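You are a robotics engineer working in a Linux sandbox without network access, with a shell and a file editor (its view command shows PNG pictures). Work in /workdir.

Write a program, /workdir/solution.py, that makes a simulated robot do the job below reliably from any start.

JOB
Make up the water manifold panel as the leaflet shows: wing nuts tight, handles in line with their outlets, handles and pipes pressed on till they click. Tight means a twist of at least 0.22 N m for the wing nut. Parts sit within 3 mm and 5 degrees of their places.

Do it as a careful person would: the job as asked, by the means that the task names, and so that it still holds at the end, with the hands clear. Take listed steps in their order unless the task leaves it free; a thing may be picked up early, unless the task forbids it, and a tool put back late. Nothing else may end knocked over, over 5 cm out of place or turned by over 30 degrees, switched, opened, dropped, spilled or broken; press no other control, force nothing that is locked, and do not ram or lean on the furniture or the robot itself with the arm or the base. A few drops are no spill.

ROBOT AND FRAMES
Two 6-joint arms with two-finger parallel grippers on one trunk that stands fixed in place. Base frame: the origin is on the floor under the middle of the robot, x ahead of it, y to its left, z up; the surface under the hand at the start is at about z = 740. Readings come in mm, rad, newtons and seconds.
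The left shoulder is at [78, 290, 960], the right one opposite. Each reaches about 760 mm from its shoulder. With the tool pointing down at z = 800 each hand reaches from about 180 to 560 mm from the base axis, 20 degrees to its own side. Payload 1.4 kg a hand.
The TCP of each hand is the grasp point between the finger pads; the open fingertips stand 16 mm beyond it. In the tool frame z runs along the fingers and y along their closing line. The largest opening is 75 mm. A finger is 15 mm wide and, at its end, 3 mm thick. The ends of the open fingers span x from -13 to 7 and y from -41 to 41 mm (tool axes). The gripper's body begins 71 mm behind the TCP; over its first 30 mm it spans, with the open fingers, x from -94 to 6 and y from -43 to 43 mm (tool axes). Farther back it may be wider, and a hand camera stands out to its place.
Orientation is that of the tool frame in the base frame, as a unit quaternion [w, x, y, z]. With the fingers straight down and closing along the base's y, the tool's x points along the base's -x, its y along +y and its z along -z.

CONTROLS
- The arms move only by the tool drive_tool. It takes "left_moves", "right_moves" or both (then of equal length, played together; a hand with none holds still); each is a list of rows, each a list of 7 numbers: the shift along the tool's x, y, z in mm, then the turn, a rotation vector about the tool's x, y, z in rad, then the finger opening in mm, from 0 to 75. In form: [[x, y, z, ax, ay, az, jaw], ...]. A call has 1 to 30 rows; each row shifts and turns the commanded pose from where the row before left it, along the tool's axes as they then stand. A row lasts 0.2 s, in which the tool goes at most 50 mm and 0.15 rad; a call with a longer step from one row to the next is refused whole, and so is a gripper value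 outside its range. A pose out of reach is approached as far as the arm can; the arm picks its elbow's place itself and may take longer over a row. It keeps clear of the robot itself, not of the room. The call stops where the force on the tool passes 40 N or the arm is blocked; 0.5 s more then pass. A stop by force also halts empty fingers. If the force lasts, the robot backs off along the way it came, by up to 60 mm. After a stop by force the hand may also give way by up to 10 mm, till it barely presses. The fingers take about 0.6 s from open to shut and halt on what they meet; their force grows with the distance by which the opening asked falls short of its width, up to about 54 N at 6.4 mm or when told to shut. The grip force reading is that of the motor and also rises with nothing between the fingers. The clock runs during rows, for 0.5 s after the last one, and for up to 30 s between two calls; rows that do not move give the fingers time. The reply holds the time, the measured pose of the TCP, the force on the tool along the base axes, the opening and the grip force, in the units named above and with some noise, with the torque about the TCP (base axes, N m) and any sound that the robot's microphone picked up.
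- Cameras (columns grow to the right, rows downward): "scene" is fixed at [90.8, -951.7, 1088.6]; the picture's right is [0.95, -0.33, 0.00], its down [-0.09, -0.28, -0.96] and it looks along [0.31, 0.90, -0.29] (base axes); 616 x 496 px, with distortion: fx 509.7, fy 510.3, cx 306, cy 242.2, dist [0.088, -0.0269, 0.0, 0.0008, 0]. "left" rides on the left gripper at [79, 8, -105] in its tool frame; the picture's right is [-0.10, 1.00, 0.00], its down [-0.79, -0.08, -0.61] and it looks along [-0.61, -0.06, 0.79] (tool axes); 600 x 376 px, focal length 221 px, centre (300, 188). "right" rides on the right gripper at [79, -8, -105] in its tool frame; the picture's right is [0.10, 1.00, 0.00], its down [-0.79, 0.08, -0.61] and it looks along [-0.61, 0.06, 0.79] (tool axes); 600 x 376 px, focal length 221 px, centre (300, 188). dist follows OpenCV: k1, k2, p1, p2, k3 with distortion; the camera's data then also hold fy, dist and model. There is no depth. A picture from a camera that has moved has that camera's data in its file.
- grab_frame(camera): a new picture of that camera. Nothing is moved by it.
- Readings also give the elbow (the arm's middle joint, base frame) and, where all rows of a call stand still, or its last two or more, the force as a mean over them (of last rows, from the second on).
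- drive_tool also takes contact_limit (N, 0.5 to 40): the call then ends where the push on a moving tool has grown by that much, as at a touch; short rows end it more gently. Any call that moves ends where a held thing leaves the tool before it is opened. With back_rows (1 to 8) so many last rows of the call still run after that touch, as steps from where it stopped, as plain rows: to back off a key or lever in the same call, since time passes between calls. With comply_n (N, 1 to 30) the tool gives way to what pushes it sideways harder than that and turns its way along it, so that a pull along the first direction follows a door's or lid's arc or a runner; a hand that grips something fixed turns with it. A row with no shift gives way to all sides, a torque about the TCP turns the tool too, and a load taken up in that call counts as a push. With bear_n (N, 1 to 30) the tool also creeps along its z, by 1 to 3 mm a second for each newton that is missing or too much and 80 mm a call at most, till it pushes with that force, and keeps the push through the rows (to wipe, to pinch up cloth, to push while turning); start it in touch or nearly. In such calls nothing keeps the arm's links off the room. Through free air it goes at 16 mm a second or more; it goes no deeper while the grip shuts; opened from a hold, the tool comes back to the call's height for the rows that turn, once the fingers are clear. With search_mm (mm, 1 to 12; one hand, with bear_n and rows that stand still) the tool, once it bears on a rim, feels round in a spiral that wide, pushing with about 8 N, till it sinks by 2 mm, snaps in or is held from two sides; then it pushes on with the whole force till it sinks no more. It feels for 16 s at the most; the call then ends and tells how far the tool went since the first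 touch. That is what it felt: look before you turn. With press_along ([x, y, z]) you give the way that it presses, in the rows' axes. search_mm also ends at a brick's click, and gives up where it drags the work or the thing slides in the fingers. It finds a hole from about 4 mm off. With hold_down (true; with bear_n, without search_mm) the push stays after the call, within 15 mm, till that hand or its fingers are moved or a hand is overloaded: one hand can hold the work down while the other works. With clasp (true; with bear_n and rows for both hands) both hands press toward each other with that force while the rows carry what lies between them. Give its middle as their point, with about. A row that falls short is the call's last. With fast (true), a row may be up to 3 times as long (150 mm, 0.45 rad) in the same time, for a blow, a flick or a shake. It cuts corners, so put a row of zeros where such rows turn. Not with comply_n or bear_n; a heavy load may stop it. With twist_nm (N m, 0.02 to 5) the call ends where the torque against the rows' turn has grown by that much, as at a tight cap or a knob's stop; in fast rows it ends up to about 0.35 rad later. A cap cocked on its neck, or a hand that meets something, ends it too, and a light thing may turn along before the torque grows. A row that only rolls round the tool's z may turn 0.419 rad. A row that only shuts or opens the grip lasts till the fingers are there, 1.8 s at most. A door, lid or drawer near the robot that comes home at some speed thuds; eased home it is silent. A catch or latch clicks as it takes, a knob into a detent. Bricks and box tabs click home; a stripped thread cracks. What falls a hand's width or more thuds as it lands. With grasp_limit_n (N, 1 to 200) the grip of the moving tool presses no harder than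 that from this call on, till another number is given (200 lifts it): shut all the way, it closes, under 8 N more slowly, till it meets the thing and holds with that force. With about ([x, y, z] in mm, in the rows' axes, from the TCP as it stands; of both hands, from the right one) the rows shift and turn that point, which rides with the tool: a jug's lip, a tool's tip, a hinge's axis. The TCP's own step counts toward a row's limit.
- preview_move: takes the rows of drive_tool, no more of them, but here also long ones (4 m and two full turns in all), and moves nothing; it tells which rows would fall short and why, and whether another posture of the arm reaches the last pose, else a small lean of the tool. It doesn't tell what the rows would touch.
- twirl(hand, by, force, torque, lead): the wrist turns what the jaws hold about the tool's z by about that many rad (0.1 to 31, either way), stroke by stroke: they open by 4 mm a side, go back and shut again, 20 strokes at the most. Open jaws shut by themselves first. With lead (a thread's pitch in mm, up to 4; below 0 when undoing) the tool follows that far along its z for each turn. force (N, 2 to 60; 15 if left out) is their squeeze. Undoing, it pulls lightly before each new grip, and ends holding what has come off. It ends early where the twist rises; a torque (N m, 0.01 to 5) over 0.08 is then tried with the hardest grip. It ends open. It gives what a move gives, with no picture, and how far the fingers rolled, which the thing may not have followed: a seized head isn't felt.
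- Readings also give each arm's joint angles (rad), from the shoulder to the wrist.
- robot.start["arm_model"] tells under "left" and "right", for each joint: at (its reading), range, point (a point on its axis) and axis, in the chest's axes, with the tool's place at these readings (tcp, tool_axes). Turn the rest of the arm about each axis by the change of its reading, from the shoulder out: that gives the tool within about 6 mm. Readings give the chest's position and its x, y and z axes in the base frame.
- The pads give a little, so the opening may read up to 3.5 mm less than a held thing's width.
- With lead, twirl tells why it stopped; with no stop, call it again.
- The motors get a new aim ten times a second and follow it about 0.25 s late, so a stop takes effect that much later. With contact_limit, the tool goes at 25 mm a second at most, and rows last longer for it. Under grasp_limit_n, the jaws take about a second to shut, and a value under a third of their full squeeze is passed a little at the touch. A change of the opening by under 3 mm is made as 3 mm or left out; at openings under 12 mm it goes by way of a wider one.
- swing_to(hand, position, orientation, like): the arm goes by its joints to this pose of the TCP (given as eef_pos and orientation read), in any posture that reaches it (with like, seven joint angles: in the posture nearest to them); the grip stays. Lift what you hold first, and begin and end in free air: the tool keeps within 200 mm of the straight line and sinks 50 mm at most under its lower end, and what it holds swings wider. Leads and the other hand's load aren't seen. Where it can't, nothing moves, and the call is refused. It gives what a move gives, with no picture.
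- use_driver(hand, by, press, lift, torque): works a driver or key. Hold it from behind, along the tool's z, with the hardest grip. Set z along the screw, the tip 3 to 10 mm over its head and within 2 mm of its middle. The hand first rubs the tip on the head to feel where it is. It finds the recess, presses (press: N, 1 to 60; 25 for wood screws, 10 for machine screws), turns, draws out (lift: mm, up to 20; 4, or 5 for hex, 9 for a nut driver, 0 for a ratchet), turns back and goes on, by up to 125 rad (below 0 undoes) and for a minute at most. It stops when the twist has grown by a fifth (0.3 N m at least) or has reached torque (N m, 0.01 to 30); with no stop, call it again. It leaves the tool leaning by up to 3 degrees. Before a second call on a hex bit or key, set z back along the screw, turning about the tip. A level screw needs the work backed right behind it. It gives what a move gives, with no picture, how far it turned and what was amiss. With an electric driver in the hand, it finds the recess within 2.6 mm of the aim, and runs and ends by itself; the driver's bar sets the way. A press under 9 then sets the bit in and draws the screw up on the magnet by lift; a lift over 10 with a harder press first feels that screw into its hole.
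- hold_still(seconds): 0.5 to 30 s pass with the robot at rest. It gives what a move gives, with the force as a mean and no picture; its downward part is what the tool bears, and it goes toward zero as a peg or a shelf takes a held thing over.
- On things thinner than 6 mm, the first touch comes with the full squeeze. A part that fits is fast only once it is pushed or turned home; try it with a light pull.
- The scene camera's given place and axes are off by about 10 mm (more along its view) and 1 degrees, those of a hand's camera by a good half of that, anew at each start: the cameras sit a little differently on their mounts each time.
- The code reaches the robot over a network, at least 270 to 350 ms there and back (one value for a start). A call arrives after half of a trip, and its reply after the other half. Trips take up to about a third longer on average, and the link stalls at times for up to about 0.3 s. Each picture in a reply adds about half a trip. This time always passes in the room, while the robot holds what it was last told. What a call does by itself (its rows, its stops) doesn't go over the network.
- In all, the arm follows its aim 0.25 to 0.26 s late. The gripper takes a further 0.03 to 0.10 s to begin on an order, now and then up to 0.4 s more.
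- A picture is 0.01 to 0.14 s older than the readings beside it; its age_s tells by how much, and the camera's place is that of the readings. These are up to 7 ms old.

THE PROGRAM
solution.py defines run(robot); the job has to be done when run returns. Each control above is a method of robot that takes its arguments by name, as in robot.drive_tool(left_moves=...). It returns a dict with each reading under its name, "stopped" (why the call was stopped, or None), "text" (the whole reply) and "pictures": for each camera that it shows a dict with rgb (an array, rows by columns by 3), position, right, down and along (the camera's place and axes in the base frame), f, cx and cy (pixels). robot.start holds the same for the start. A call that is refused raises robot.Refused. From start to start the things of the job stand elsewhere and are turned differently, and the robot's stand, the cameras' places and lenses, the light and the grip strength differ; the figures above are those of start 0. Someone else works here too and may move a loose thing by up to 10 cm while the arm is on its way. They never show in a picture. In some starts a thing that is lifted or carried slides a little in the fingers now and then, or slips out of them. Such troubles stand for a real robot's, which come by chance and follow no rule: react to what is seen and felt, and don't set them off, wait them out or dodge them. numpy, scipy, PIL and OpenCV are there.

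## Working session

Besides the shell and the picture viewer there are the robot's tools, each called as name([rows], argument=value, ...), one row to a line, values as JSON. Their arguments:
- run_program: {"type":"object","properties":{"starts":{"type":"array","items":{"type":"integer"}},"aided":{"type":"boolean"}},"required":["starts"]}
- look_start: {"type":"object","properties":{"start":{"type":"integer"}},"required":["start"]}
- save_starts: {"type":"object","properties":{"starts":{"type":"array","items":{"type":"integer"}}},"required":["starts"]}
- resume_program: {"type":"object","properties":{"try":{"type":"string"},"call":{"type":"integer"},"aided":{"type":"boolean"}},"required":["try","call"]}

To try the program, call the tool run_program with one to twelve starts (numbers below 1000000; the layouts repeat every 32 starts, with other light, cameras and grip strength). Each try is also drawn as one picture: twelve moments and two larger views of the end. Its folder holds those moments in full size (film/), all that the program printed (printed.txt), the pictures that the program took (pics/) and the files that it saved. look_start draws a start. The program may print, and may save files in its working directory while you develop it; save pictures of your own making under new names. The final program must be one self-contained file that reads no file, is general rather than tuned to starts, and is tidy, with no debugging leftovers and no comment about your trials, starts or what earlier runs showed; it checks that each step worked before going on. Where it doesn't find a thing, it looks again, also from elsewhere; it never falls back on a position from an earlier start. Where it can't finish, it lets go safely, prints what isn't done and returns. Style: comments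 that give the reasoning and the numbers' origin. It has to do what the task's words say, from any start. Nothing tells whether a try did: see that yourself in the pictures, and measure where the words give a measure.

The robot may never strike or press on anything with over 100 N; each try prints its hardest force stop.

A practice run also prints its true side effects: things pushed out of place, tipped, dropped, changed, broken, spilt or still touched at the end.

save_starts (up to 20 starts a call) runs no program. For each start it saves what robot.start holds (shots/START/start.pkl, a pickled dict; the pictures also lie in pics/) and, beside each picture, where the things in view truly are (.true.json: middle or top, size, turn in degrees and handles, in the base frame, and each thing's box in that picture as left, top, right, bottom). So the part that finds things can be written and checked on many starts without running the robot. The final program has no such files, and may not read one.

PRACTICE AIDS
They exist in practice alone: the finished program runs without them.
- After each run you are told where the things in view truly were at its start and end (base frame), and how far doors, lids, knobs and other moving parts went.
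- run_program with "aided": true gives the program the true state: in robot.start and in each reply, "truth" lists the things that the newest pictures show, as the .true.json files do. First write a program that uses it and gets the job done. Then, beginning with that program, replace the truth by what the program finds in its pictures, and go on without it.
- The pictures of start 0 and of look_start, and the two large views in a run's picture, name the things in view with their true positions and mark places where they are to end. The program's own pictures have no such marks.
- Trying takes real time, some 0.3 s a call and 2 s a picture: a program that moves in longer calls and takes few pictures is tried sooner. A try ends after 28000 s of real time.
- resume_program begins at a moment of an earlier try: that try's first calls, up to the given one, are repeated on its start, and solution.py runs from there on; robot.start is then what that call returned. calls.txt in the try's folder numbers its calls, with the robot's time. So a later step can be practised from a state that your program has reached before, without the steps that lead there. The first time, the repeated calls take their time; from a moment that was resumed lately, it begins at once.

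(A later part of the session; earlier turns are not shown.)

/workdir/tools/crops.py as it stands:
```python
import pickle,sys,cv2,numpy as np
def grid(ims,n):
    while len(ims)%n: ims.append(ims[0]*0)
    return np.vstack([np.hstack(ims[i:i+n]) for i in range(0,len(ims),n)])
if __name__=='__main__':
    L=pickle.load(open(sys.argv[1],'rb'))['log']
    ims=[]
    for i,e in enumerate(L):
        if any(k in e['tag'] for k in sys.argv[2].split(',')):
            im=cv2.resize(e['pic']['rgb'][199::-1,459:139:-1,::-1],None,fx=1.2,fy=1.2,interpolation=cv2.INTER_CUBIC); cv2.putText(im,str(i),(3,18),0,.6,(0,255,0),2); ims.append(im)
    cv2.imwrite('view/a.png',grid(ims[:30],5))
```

View /workdir/runs/030_start4/film.png

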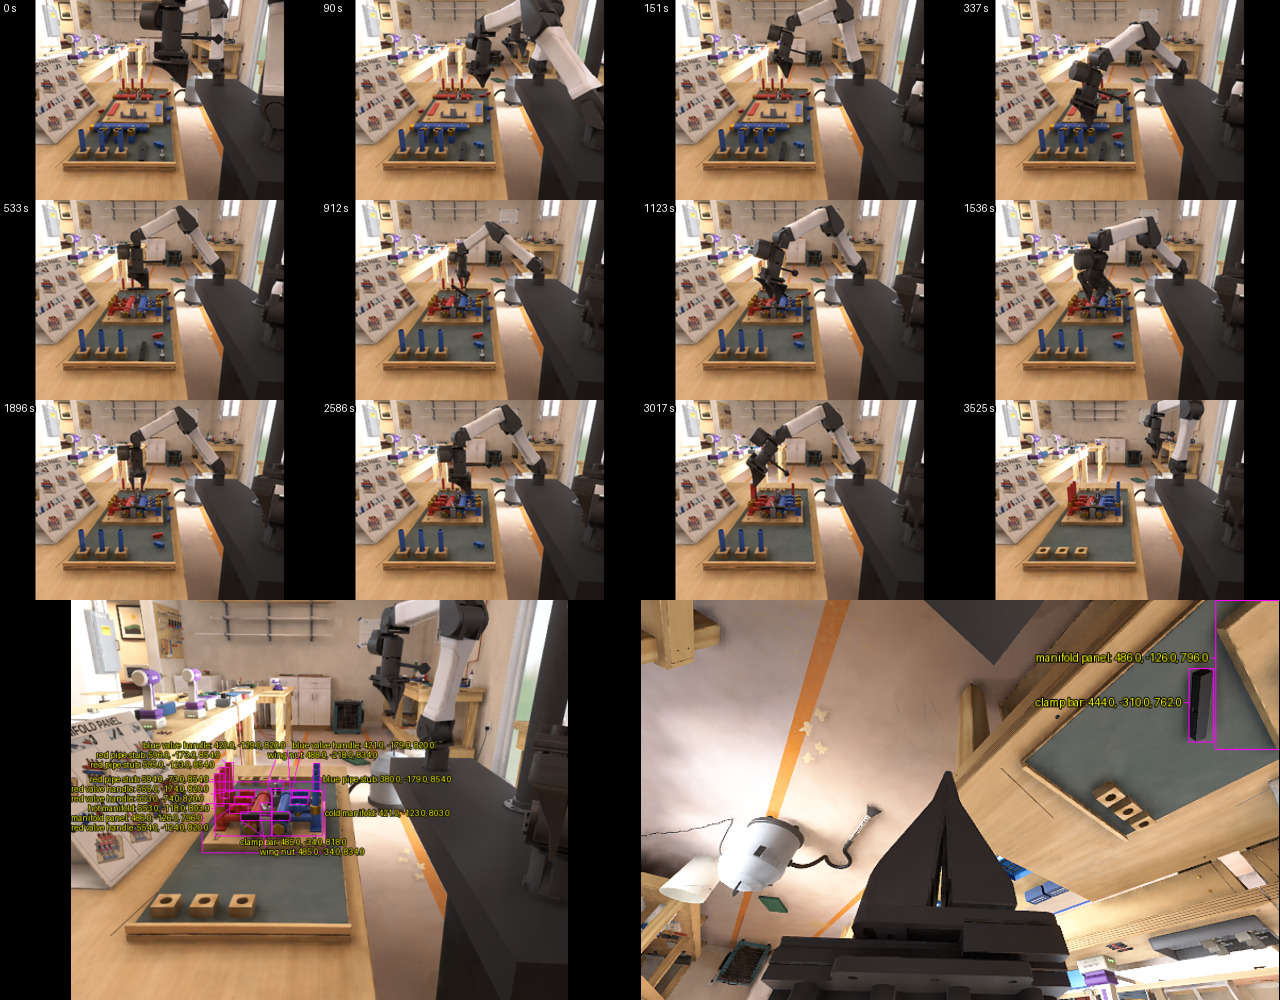

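```bash
cd /workdir; sed -i 's/v=View(a,s.picture(e\[.call.\])); v.anchor/v=View(a,s.picture(e["call"])); v.anchor/' tools/lg.py; OMP_NUM_THREADS=1 python3 tools/lg.py 030_start4 "[52,53,54,55,56,63]" "z=3,crop=(170,40,430,230),n=2"
```

```text
(no output)
```

View /workdir/view/a.png

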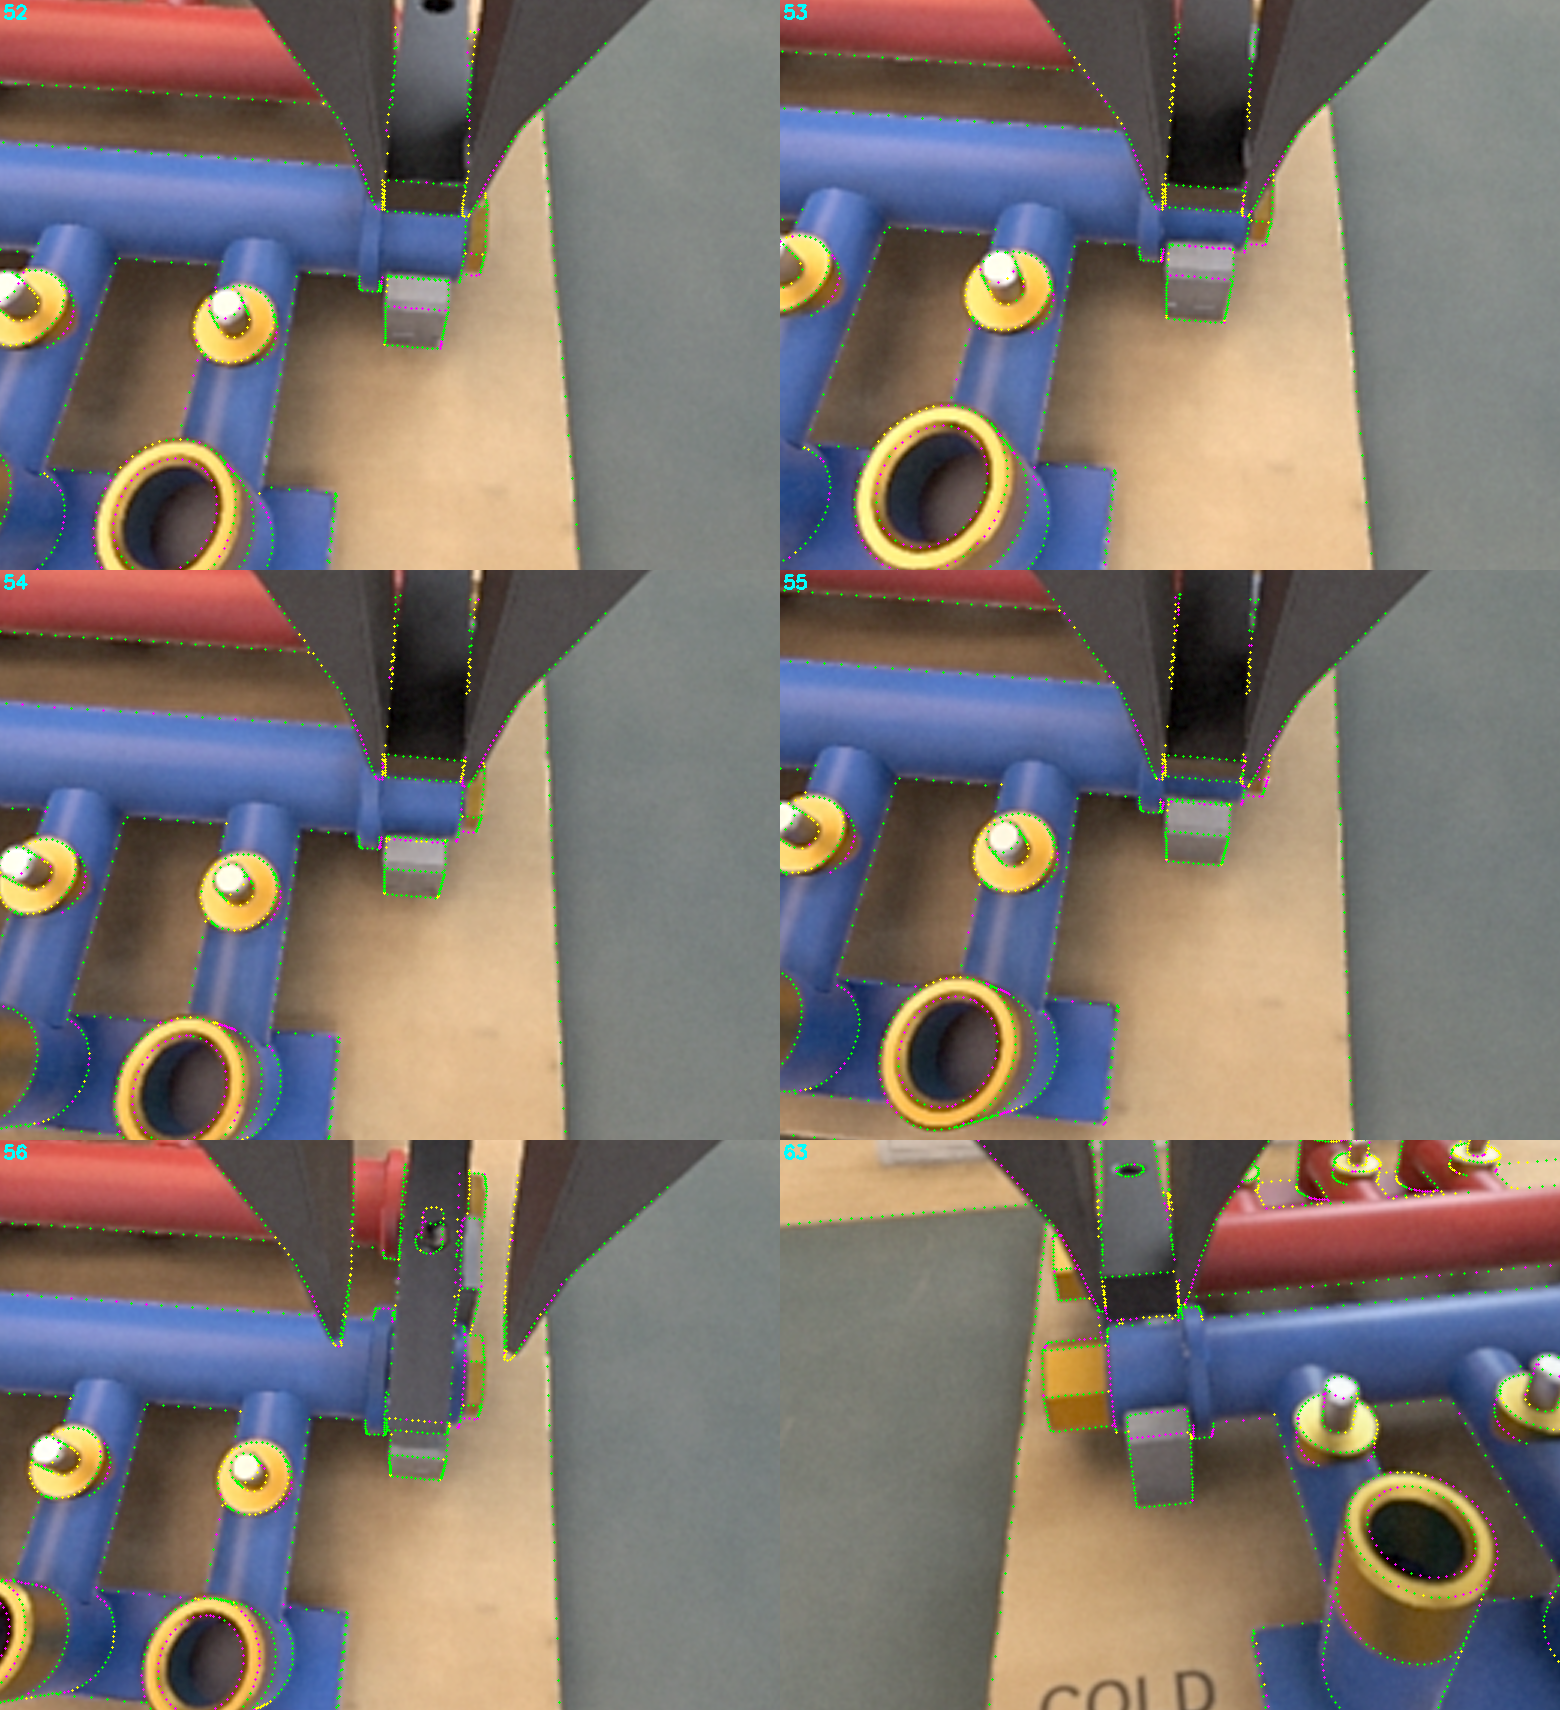

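```bash
cd /workdir; OMP_NUM_THREADS=1 python3 tools/lg.py 030_start4 "[52,53,54,55,56,63]" "z=2.5,crop=(200,100,400,376),n=3"
```

```text
(no output)
```

View /workdir/view/a.png

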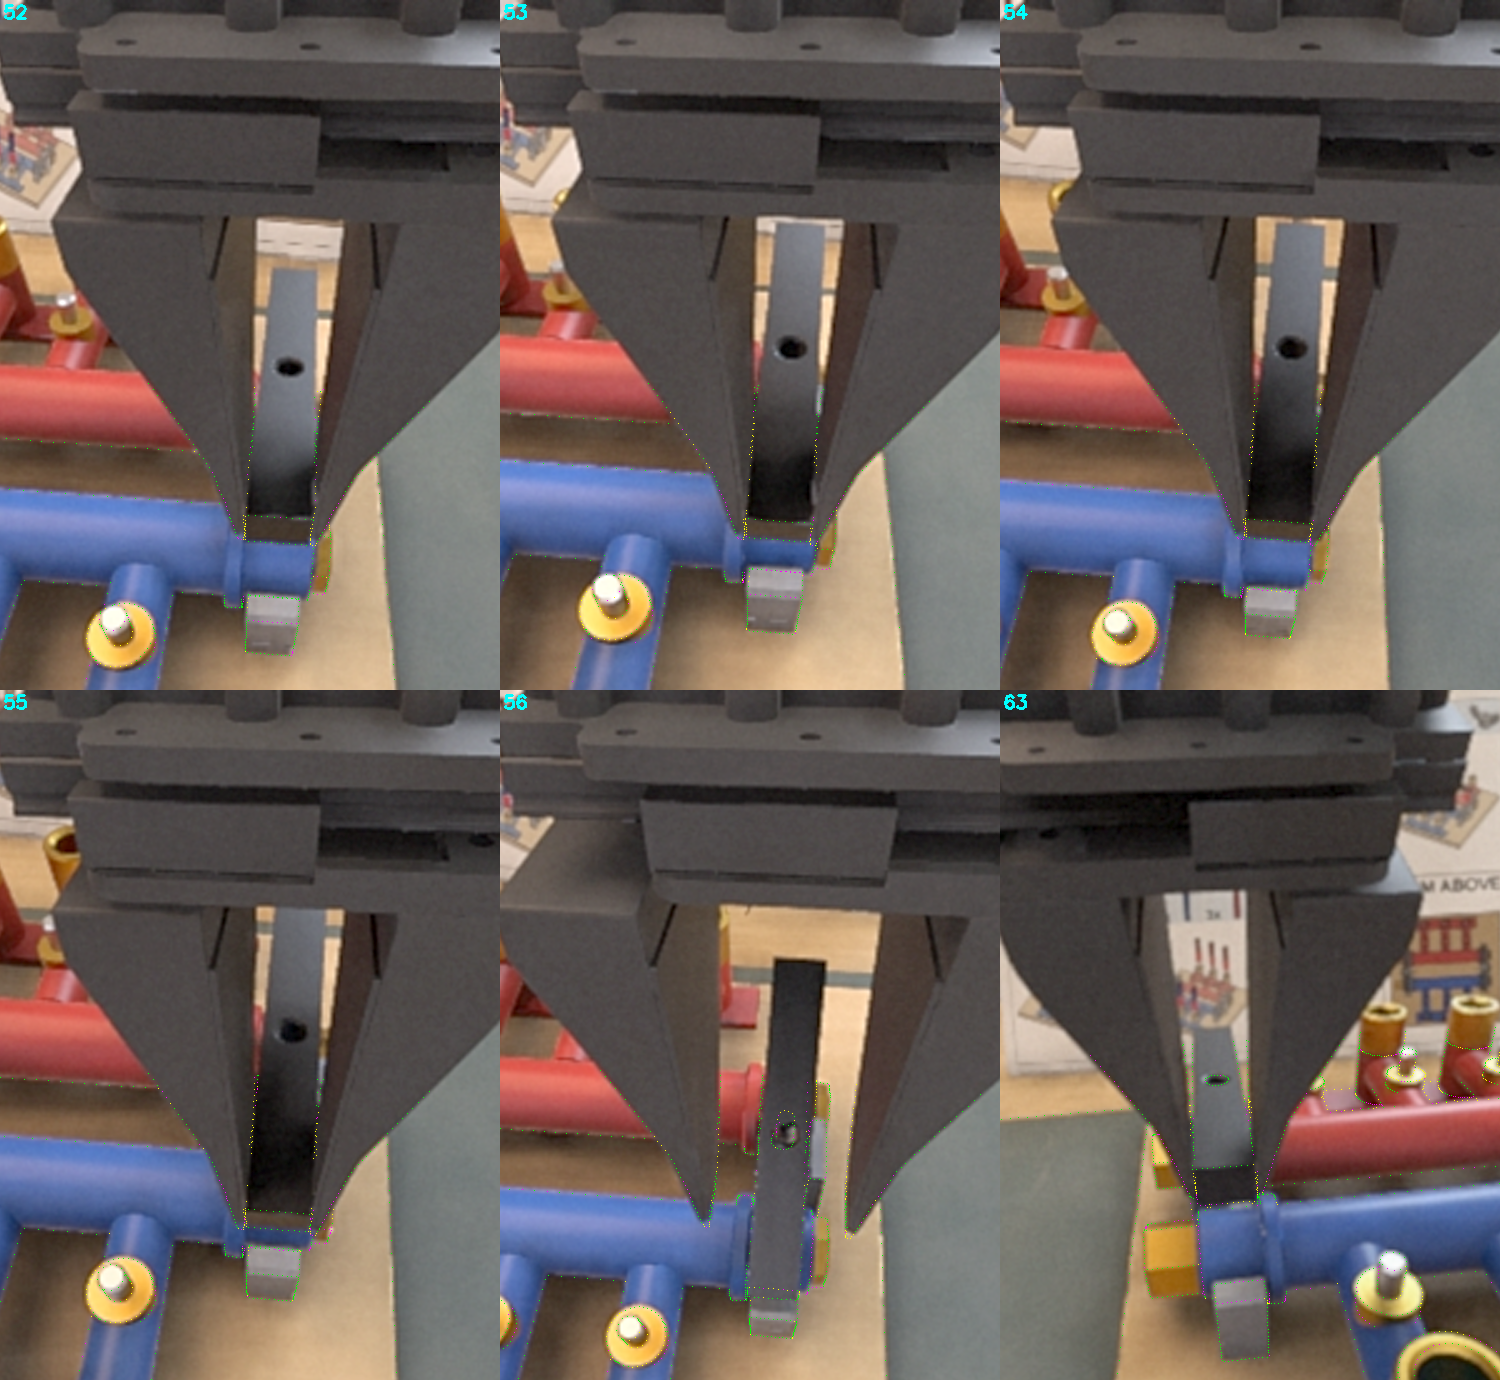

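```bash
cd /workdir; cat src/shapes.py; cat src/space.py
```

```text
# ---------------------------------------------------------------- the parts
# All sizes are the parts' own, in mm, measured in close pictures of them.

BENCH_Z = 740            # the surface under the hands, from the job's sheet
MAT_Z = BENCH_Z + 14     # the tray's mat
BOARD_Z = MAT_Z + 18     # the top of the panel's board
SEAT_X, SEAT_Z = 30, 25  # a seated manifold's axis, from the middle of the board's top
STUD_Y, STUD_TOP, BAR_Z = 92, 66, 40
BRANCHES = (-50, 0, 50)  # along the manifold
STEM_X, STEM_FOOT, STEM_TOP = 37, 14.4, 25.7   # from the manifold's axis
SOCKET_X, SOCKET_TOP, SOCKET_DEPTH = 78, 32, 20
PIPE_LENGTH = 90
RACK = [(x, 346) for x in (5, 65, 125)]   # the pipes' blocks, from the tray's middle, on either side


def panel_shape():
    """x points to the hot strip, y to the lettering; the origin is the middle of the board's top."""
    parts = [box(WOOD, -130, 130, -135, 135, -18, 0),
             box(RED, 95.4, 121, -75, 75, 0, 5.7), box(BLUE, -121, -95.4, -75, 75, 0, 5.7)]
    for s in (1, -1):
        ys = s * 84.2, s * 100.1
        parts += [box(GREY, -56, 56, *ys, 0, 10), box(GREY, -12, 12, s * 101, s * 107, 0, 47.5),
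                  prism(GREY, 1, [(-14.2, 10), (14.2, 10), (14.2, 25), (12.5, 29), (-12.5, 29), (-14.2, 25)], *ys),
                  rod(STEEL, 2, (0, s * STUD_Y), 2.9, 29, STUD_TOP, sides=12)]
        parts += [prism(GREY, 1, [(k * 46, 10), (k * 56, 10), (k * 56, 28.8), (k * 48, 28.8), (k * 46, 25)], *ys)
                  for k in (1, -1)]
    return Shape(parts)


def manifold_shape(colour):
    """In the panel's axes when seated; the origin is the middle of the body's axis."""
    side = 1 if colour == RED else -1
    parts = [rod(colour, 1, (0, 0), 15.2, -103.7, 103.7),
             rod(colour, 1, (0, 0), 18.9, 77, 82.4), rod(colour, 1, (0, 0), 18.9, -82.4, -77),
             rod(BRASS, 1, (0, 0), 13.3, 103.7, 122, sides=6, phase=0.5),
             rod(BRASS, 1, (0, 0), 12.6, -109.5, -103.7, sides=6, phase=0.5)]
    for y in BRANCHES:
        stem, socket = (side * STEM_X, y), (side * SOCKET_X, y)
        parts += [rod(colour, 0, (y, 0), 10.15, 0, socket[0]),
                  rod(colour, 2, socket, 12.1, -18.6, 11), rod(BRASS, 2, socket, 12.1, 11, SOCKET_TOP),
                  rod(HOLE, 2, socket, 8.8, SOCKET_TOP - 1, SOCKET_TOP + 0.05),
                  rod(BRASS, 2, stem, 9.2, 8, STEM_FOOT), rod(STEEL, 2, stem, 3.6, STEM_FOOT, STEM_TOP, sides=12)]
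    return Shape(parts)


def handle_shape(colour):
    """The blades lie along x, 40 by 10 by 12 with all edges bevelled by 1.5; the origin is the mouth of the hub's hole."""
    def ring(z, inset):
        half = [(x * k, y) for k in (1, -1) for x, y in [(20 - inset, 3.5 - 0.4 * inset), (18.5 - 0.4 * inset, 5 - inset)][::k]]
        return [(x * k, y * k, z) for k in (1, -1) for x, y in half]

    rings = ring(4, 1.5), ring(5.5, 0), ring(14.5, 0), ring(16, 1.5)
    return Shape([rod(colour, 2, (0, 0), 8, 0, 17.2), rod(HOLE, 2, (0, 0), 4.3, -0.05, 1, sides=12)]
                 + [Solid(colour, lower, upper) for lower, upper in zip(rings, rings[1:])])


def nut_shape():
    """The wings lie along x; the origin is the middle of the hub's underside."""
    wing = np.array([(6.8, 2.3), (12.1, 4), (18.9, 12.2), (18.5, 17), (17.3, 19.7), (12.3, 19.6), (6, 10)])
    return Shape([rod(STEEL, 2, (0, 0), 7.8, 0, 11, taper=0.89), rod(HOLE, 2, (0, 0), 3.35, -0.05, 11.05, sides=12)]
                 + [prism(STEEL, 1, wing * [k, 1], -1.6, 1.6) for k in (1, -1)])


def bar_shape():
    return Shape([box(BLACK, -52, 52, -8, 8, 0, 11.8), rod(HOLE, 2, (0, 0), 4, -0.05, 11.85, sides=12)])


def pipe_shape(colour):
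    return Shape([rod(colour, 2, (0, 0), 8, 0, PIPE_LENGTH), rod(HOLE, 2, (0, 0), 6, PIPE_LENGTH - 1, PIPE_LENGTH + 0.05)])


def tray_shape():
    """The mat with its two end rims and the blocks that hold the pipes."""
    parts = [box(MAT, -163, 163, -393.5, 393.5, -1.1, 0), box(WOOD, -163.2, 163.2, -400.8, 400.8, -14, -1.1)]
    for s in (1, -1):
        parts.append(box(WOOD, -163.2, 163.2, s * 393.2, s * 400.8, -1.1, 13.1))
        parts += [box(WOOD, x - 18, x + 18, s * y - 18, s * y + 18, 0, 20) for x, y in RACK]
    return Shape(parts)


def leaflet_shape():
    """The room kept clear for the leaflet, from its foot on the bench; it leans back by about 28 degrees."""
    return Shape([prism(NONE, 1, [(-4, 0), (135, 300), (220, 300), (220, 0)], -290, 290)])


def brink_shape():
    """A low wall that stands for the bench's front edge, in the tray's axes: nothing may be pushed past it."""
    return Shape([box(NONE, -400, -195, -600, 600, -14, -10)])


def stand_shape():
    """The plate that carries the arms, a little generous: it hides the bench's near edge."""
    return Shape([box(HAND, 0, 170, -500, 500, 850, 866)])


# A finger's sections: z, then its x from and to and its y from and to, y counted from the pad.
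FINGER = np.array([[15.3, -3.6, 5.5, 0.4, 1.5], [13, -6.6, 6, 0.2, 1.8], [10, -9.7, 6.3, 0.1, 2.3], [0, -18, 5.8, 0.2, 4.1],
                   [-12, -28.6, 5.6, 0.6, 6.7], [-26, -40.7, 5.5, 1.5, 12.3], [-40, -55.5, 5.2, 1.7, 18.5]])


def fingers_shape(opening):
    parts = []
    for side in (1, -1):
        rings = [[(x, side * (y + opening / 2), z) for x, y in ((x0, y0), (x1, y0), (x1, y1), (x0, y1))]
                 for z, x0, x1, y0, y1 in FINGER]
        parts += [Solid(HAND, a, b) for a, b in zip(rings, rings[1:])]
    return Shape(parts)


def palm_shape():
    """The fingers' roots, the gripper's body and the wrist, a little generous: it only hides things."""
    return Shape([prism(HAND, 1, [(7, -38), (-56, -38), (-96, -58), (-96, -72), (7, -72)], -66, 66),
                  box(HAND, -96, 8, -45, 45, -104, -72), box(HAND, -135, -10, -36, 36, -220, -104)])


# ---------------------------------------------------------------- free space

def _hand_points():
    """Points on the hand's skin, the side to which the jaws move each, and the margin that each wants."""
    sections = np.vstack([FINGER, [-61, -92, 5, 2.7, 31]])
    rows = []
    for z in (15.5, 13, 10, 6, 2, -3, -8, -14, -20, -27, -34, -40, -47, -54, -61):
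        x0, x1, y0, y1 = (np.interp(-z, -sections[:, 0], column) for column in sections.T[1:])
        outline = [(x, y) for x in np.linspace(x0, x1, int((x1 - x0) / (7 - z / 8)) + 2) for y in (y0, y1)]
        outline += [(x0, y) for y in np.linspace(y0, y1, int((y1 - y0) / 12) + 2)[1:-1]]   # no valve stem may slip between
        rows += [(x, side * y, z, side) for x, y in outline for side in (1, -1)]
    rows += [(x, y, -71, 0) for x in np.linspace(-94, 6, 7) for y in np.linspace(-43, 43, 7) if abs(x + 44) > 40 or y % 43 == 0]
    rows += [(x, y, z, 0) for z in (-86, -101) for x in np.linspace(-94, 6, 6) for y in np.linspace(-46, 46, 6) if max(abs(x + 44), abs(y)) > 45]
    rows += [(x, y, -110, 0) for x in (18, 32, 46, 60) for y in (-9, 9)]   # the camera's stalk, and the camera
    rows += [(92 + x, y, -116 + z, 0) for x, z in ((-17, 0), (-9, 15), (9, 15), (17, 0), (5, -17)) for y in (-17, 0, 17)]
    rows += [(38 * np.cos(a) - 44, 38 * np.sin(a), z, 0) for z in (-120, -145, -170, -198) for a in np.arange(10) * np.pi / 5]   # its motor
    rows = np.array(rows, 'f4')
    # The hand is placed by its tips to about a millimetre, and turned to about three degrees.
    return rows[:, :3], rows[:, 3:] * np.array([0, 0.5, 0], 'f4'), (1 + np.hypot(rows[:, 0] - 1, rows[:, 2] - 15.5) / 17).clip(0, 10)


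SKIN, SKIN_OPENS, SKIN_MARGIN = _hand_points()


def skin(opening):
    return SKIN + SKIN_OPENS * np.asarray(opening, 'f4')[..., None, None]


class Relief:
    """The room as a map of heights on a 1 mm grid, as one arm has to mind it."""
    CORNER, SIZE = np.array([0, -850]), (950, 1500)
    STEPS = np.array([0, 1, 2, 4, 7, 11, 17, 24], 'f4')   # the map is also kept widened by so many mm
    STAND = 165, 862   # the front edge and the top of the plate that carries the arms, by preview_move

    def __init__(self, things, posts=()):
        height = self.height = np.full(self.SIZE, BENCH_Z, 'f4')
        height[:self.STAND[0], 350:1350] = self.STAND[1]
        for thing in things:
            for solid in thing.shape.solids * (not thing.rough):
                self._draw(solid, thing.T)
        for p in posts:   # the other arm's foot and hand
            self._draw(rod(NONE, 2, p[:2], 125, 0, 1400), np.eye(4))
        maps = [height]
        for r in range(int(self.STEPS[-1])):
            height = cv2.dilate(height, cv2.getStructuringElement(cv2.MORPH_RECT if r % 3 == 1 else cv2.MORPH_CROSS, (3, 3)))
            if r + 1 in self.STEPS:
                maps.append(height)
        self.maps = np.array(maps).reshape(len(maps), -1)

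    def _draw(self, solid, T):
        corners, normals = carry(T, solid.corners) - np.append(self.CORNER, 0), solid.normals @ T[:3, :3].T
        low, high = (np.clip(c[:2], 0, self.SIZE).astype(int) for c in (corners.min(0), corners.max(0) + 2))
        patch, up = self.height[low[0]:high[0], low[1]:high[1]], normals[:, 2] > 0.1
        if patch.size:
            hull = cv2.convexHull(np.rint((corners[:, :2] - low)[:, ::-1] * 8).astype('i4'))
            covered = cv2.fillConvexPoly(np.zeros(patch.shape, 'u1'), hull, 1, shift=3) > 0
            x, y = (np.arange(low[k], high[k]) + self.CORNER[k] - T[k, 3] for k in (0, 1))
            faces = [(d - n[0] * x[:, None] - n[1] * y) / n[2] for n, d in zip(normals[up], solid.offsets[up])]
            np.maximum(patch, np.min(faces, 0) + T[2, 3], out=patch, where=covered)

    def cells(self, p):
        i = np.rint(p[..., :2] - self.CORNER).astype('i4')
        return i[..., 0].clip(0, self.SIZE[0] - 1) * self.SIZE[1] + i[..., 1].clip(0, self.SIZE[1] - 1)

    def top(self, p, step=0):
        return self.maps[step][self.cells(p)]

    def gap(self, p, below=2):
        """About how far points are from what stands there; at rest a gap below counts double, as heights are surer."""
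        cells, gap = self.cells(p), -99
        for r, heights in zip(self.STEPS, self.maps):
            gap = np.maximum(gap, np.minimum(r + 0.5, below * (p[..., 2] - heights[cells])))
        return gap

    def slack(self, T, opening):
        """The hand's least gap at each of these poses, as a multiple of the margin that it wants."""
        T, slack = T.astype('f4'), np.zeros(len(T))
        opening = np.broadcast_to(opening, len(T))
        for i in range(0, len(T), 500):
            part = slice(i, i + 500)
            slack[part] = (self.gap(carry(T[part], skin(opening[part]))) / SKIN_MARGIN).min(1)
        return slack

    def hides(self, eyes, p, own=25, step=4):
        """Whether something stands between each eye and its point; so many mm at the point are its own."""
        way = (eyes - p)[:, None]
        shares = (np.arange(own, 200, 3)[:, None] / np.linalg.norm(way, axis=2, keepdims=True)).clip(0, 1)
        steps = eyes[:, None] - way * (1 - shares)
        return (self.top(steps, step) > steps[..., 2]).any(1)
```

```bash
cd /workdir; cat src/solid.py
```

```text
# ---------------------------------------------------------------- solids

NONE, RED, BLUE, WOOD, MAT, GREY, STEEL, BRASS, BLACK, HOLE, HAND = range(11)


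def carry(T, points):
    return points @ np.swapaxes(T[..., :3, :3], -1, -2) + T[..., None, :3, 3]


class Solid:
    """A convex solid between two rings of corners."""
    SPACING = 1.5   # mm between edge samples: about two pixels at the fingertips

    def __init__(self, stuff, lower, upper):
        self.stuff = stuff
        a, b = np.array(lower, float), np.array(upper, float)
        self.corners = np.vstack([a, b])
        n = len(a)
        a2, b2 = np.roll(a, -1, 0), np.roll(b, -1, 0)
        normals = unit(np.vstack([np.cross(b2 - a, b - a2), np.cross(a, a2).sum(0), np.cross(b, b2).sum(0)]))
        on_face = np.vstack([a, a[0], b[0]])
        self.normals = normals * np.sign(((on_face - self.corners.mean(0)) * normals).sum(1))[:, None]
        self.offsets = (self.normals * on_face).sum(1)
        edges = []
        for i in range(n):
            for p, q, other in ((a[i], a2[i], n), (b[i], b2[i], n + 1), (a[i], b[i], (i - 1) % n)):
                length = np.linalg.norm(q - p)
                count = int(np.ceil(min(length / self.SPACING, 8 + length / 6) - 0.37)) or 1
                for t in (np.arange(count) + 0.5) / count:
                    edges.append([p + t * (q - p), (q - p) / count, self.normals[i], self.normals[other]])
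        self.edges = np.array(edges)


def prism(stuff, axis, outline, low, high, taper=1.0):
    """An outline in the plane of the two other axes, drawn out along one axis."""
    outline = np.array(outline, float)
    top = outline.mean(0) + (outline - outline.mean(0)) * taper
    return Solid(stuff, np.insert(outline, axis, low, 1), np.insert(top, axis, high, 1))


def box(stuff, x0, x1, y0, y1, z0, z1):
    return prism(stuff, 2, [(x0, y0), (x1, y0), (x1, y1), (x0, y1)], z0, z1)


def rod(stuff, axis, middle, radius, low, high, taper=1.0, sides=20, phase=0.0):
    a = (np.arange(sides) + phase) * 2 * np.pi / sides
    return prism(stuff, axis, middle + radius * np.c_[np.cos(a), np.sin(a)], low, high, taper)


class Shape:
    """Solids that move together."""

    def __init__(self, solids):
        self.solids = solids
        self.stuff = np.array([s.stuff for s in solids])
        most = max(len(s.offsets) for s in solids)
        self.normals = np.array([np.resize(s.normals, (most, 3)) for s in solids])
        self.offsets = np.array([np.resize(s.offsets, most) for s in solids])
        self.bounds = np.array([[s.corners.min(0), s.corners.max(0)] for s in solids])
        self.corners = np.vstack([s.corners for s in solids])
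        self.middle = (self.corners.min(0) + self.corners.max(0)) / 2
        self.radius = np.linalg.norm(self.corners - self.middle, axis=1).max()
        self.edges = np.vstack([s.edges for s in solids])
        spaced = np.vstack([self.corners, self.edges[:, 0]])
        self.points = spaced[np.unique(np.rint(spaced / (3 + self.radius / 12)), axis=0, return_index=True)[1]]
        self.hull = self.corners[ConvexHull(self.corners).vertices]
        self.sharp = (self.edges[:, 2] * self.edges[:, 3]).sum(1) < 0.8

    def depth(self, p, margin):
        """How deep each point lies in the shape, or less than 0 outside it; exact within the margin."""
        flat = p.reshape(-1, 3)
        depth = np.full(len(flat), -float(margin))
        close = np.nonzero(np.linalg.norm(flat - self.middle, axis=1) < self.radius + margin)[0]
        for solid, (low, high) in zip(self.solids, self.bounds):
            near = close[((flat[close] > low - margin) & (flat[close] < high + margin)).all(1)]
            depth[near] = np.maximum(depth[near], (solid.offsets - flat[near] @ solid.normals.T).min(1))
        return depth.reshape(p.shape[:-1])

    def outline(self, eye):
        """The edge samples that can show from the eye: silhouettes and sharp creases."""
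        facing = np.einsum('nij,nj->ni', self.edges[:, 2:], eye - self.edges[:, 0]) > 0
        return np.nonzero((facing[:, 0] != facing[:, 1]) | (facing[:, 0] & self.sharp))[0]

    def cast(self, eye, rays):
        """Distance, stuff and normal where each unit ray first meets the shape."""
        depth, stuff, normal = np.full(len(rays), np.inf), np.zeros(len(rays), int), np.zeros_like(rays)
        to = self.middle - eye
        near = np.nonzero(to @ to - (rays @ to) ** 2 < self.radius ** 2)[0]
        slab = (self.bounds - eye).astype('f4').transpose(1, 2, 0)[..., None] / (rays[near].T[:, None] + 1e-9).astype('f4')
        k, r = np.nonzero(np.minimum(*slab).max(0) <= np.maximum(*slab).min(0))
        r = near[r]
        slope = np.einsum('nij,nj->ni', self.normals[k], rays[r]) + 1e-12
        t = (self.offsets - self.normals @ eye)[k] / slope
        entry = np.where(slope < 0, t, 0)
        face, entry = entry.argmax(1), entry.max(1)
        hit = np.nonzero((entry > 0) & (entry <= np.where(slope > 0, t, np.inf).min(1)))[0]
        hit = hit[np.argsort(-entry[hit])]   # the nearest is written last
        depth[r[hit]], stuff[r[hit]], normal[r[hit]] = entry[hit], self.stuff[k[hit]], self.normals[k[hit], face[hit]]
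        return depth, stuff, normal
```

```bash
cd /workdir; ls; wc -l src/*.py
```

```text
D.pkl
__pycache__
bak
exp
par.pkl
pics
runs
shots
solution.py
src
start0
tools
view
   269 src/arm.py
   238 src/find.py
   258 src/hands.py
    12 src/head.py
   304 src/job.py
   100 src/kin.py
   257 src/plan.py
   115 src/shapes.py
   101 src/solid.py
    91 src/space.py
   378 src/work.py
   456 src/world.py
  2579 total
```

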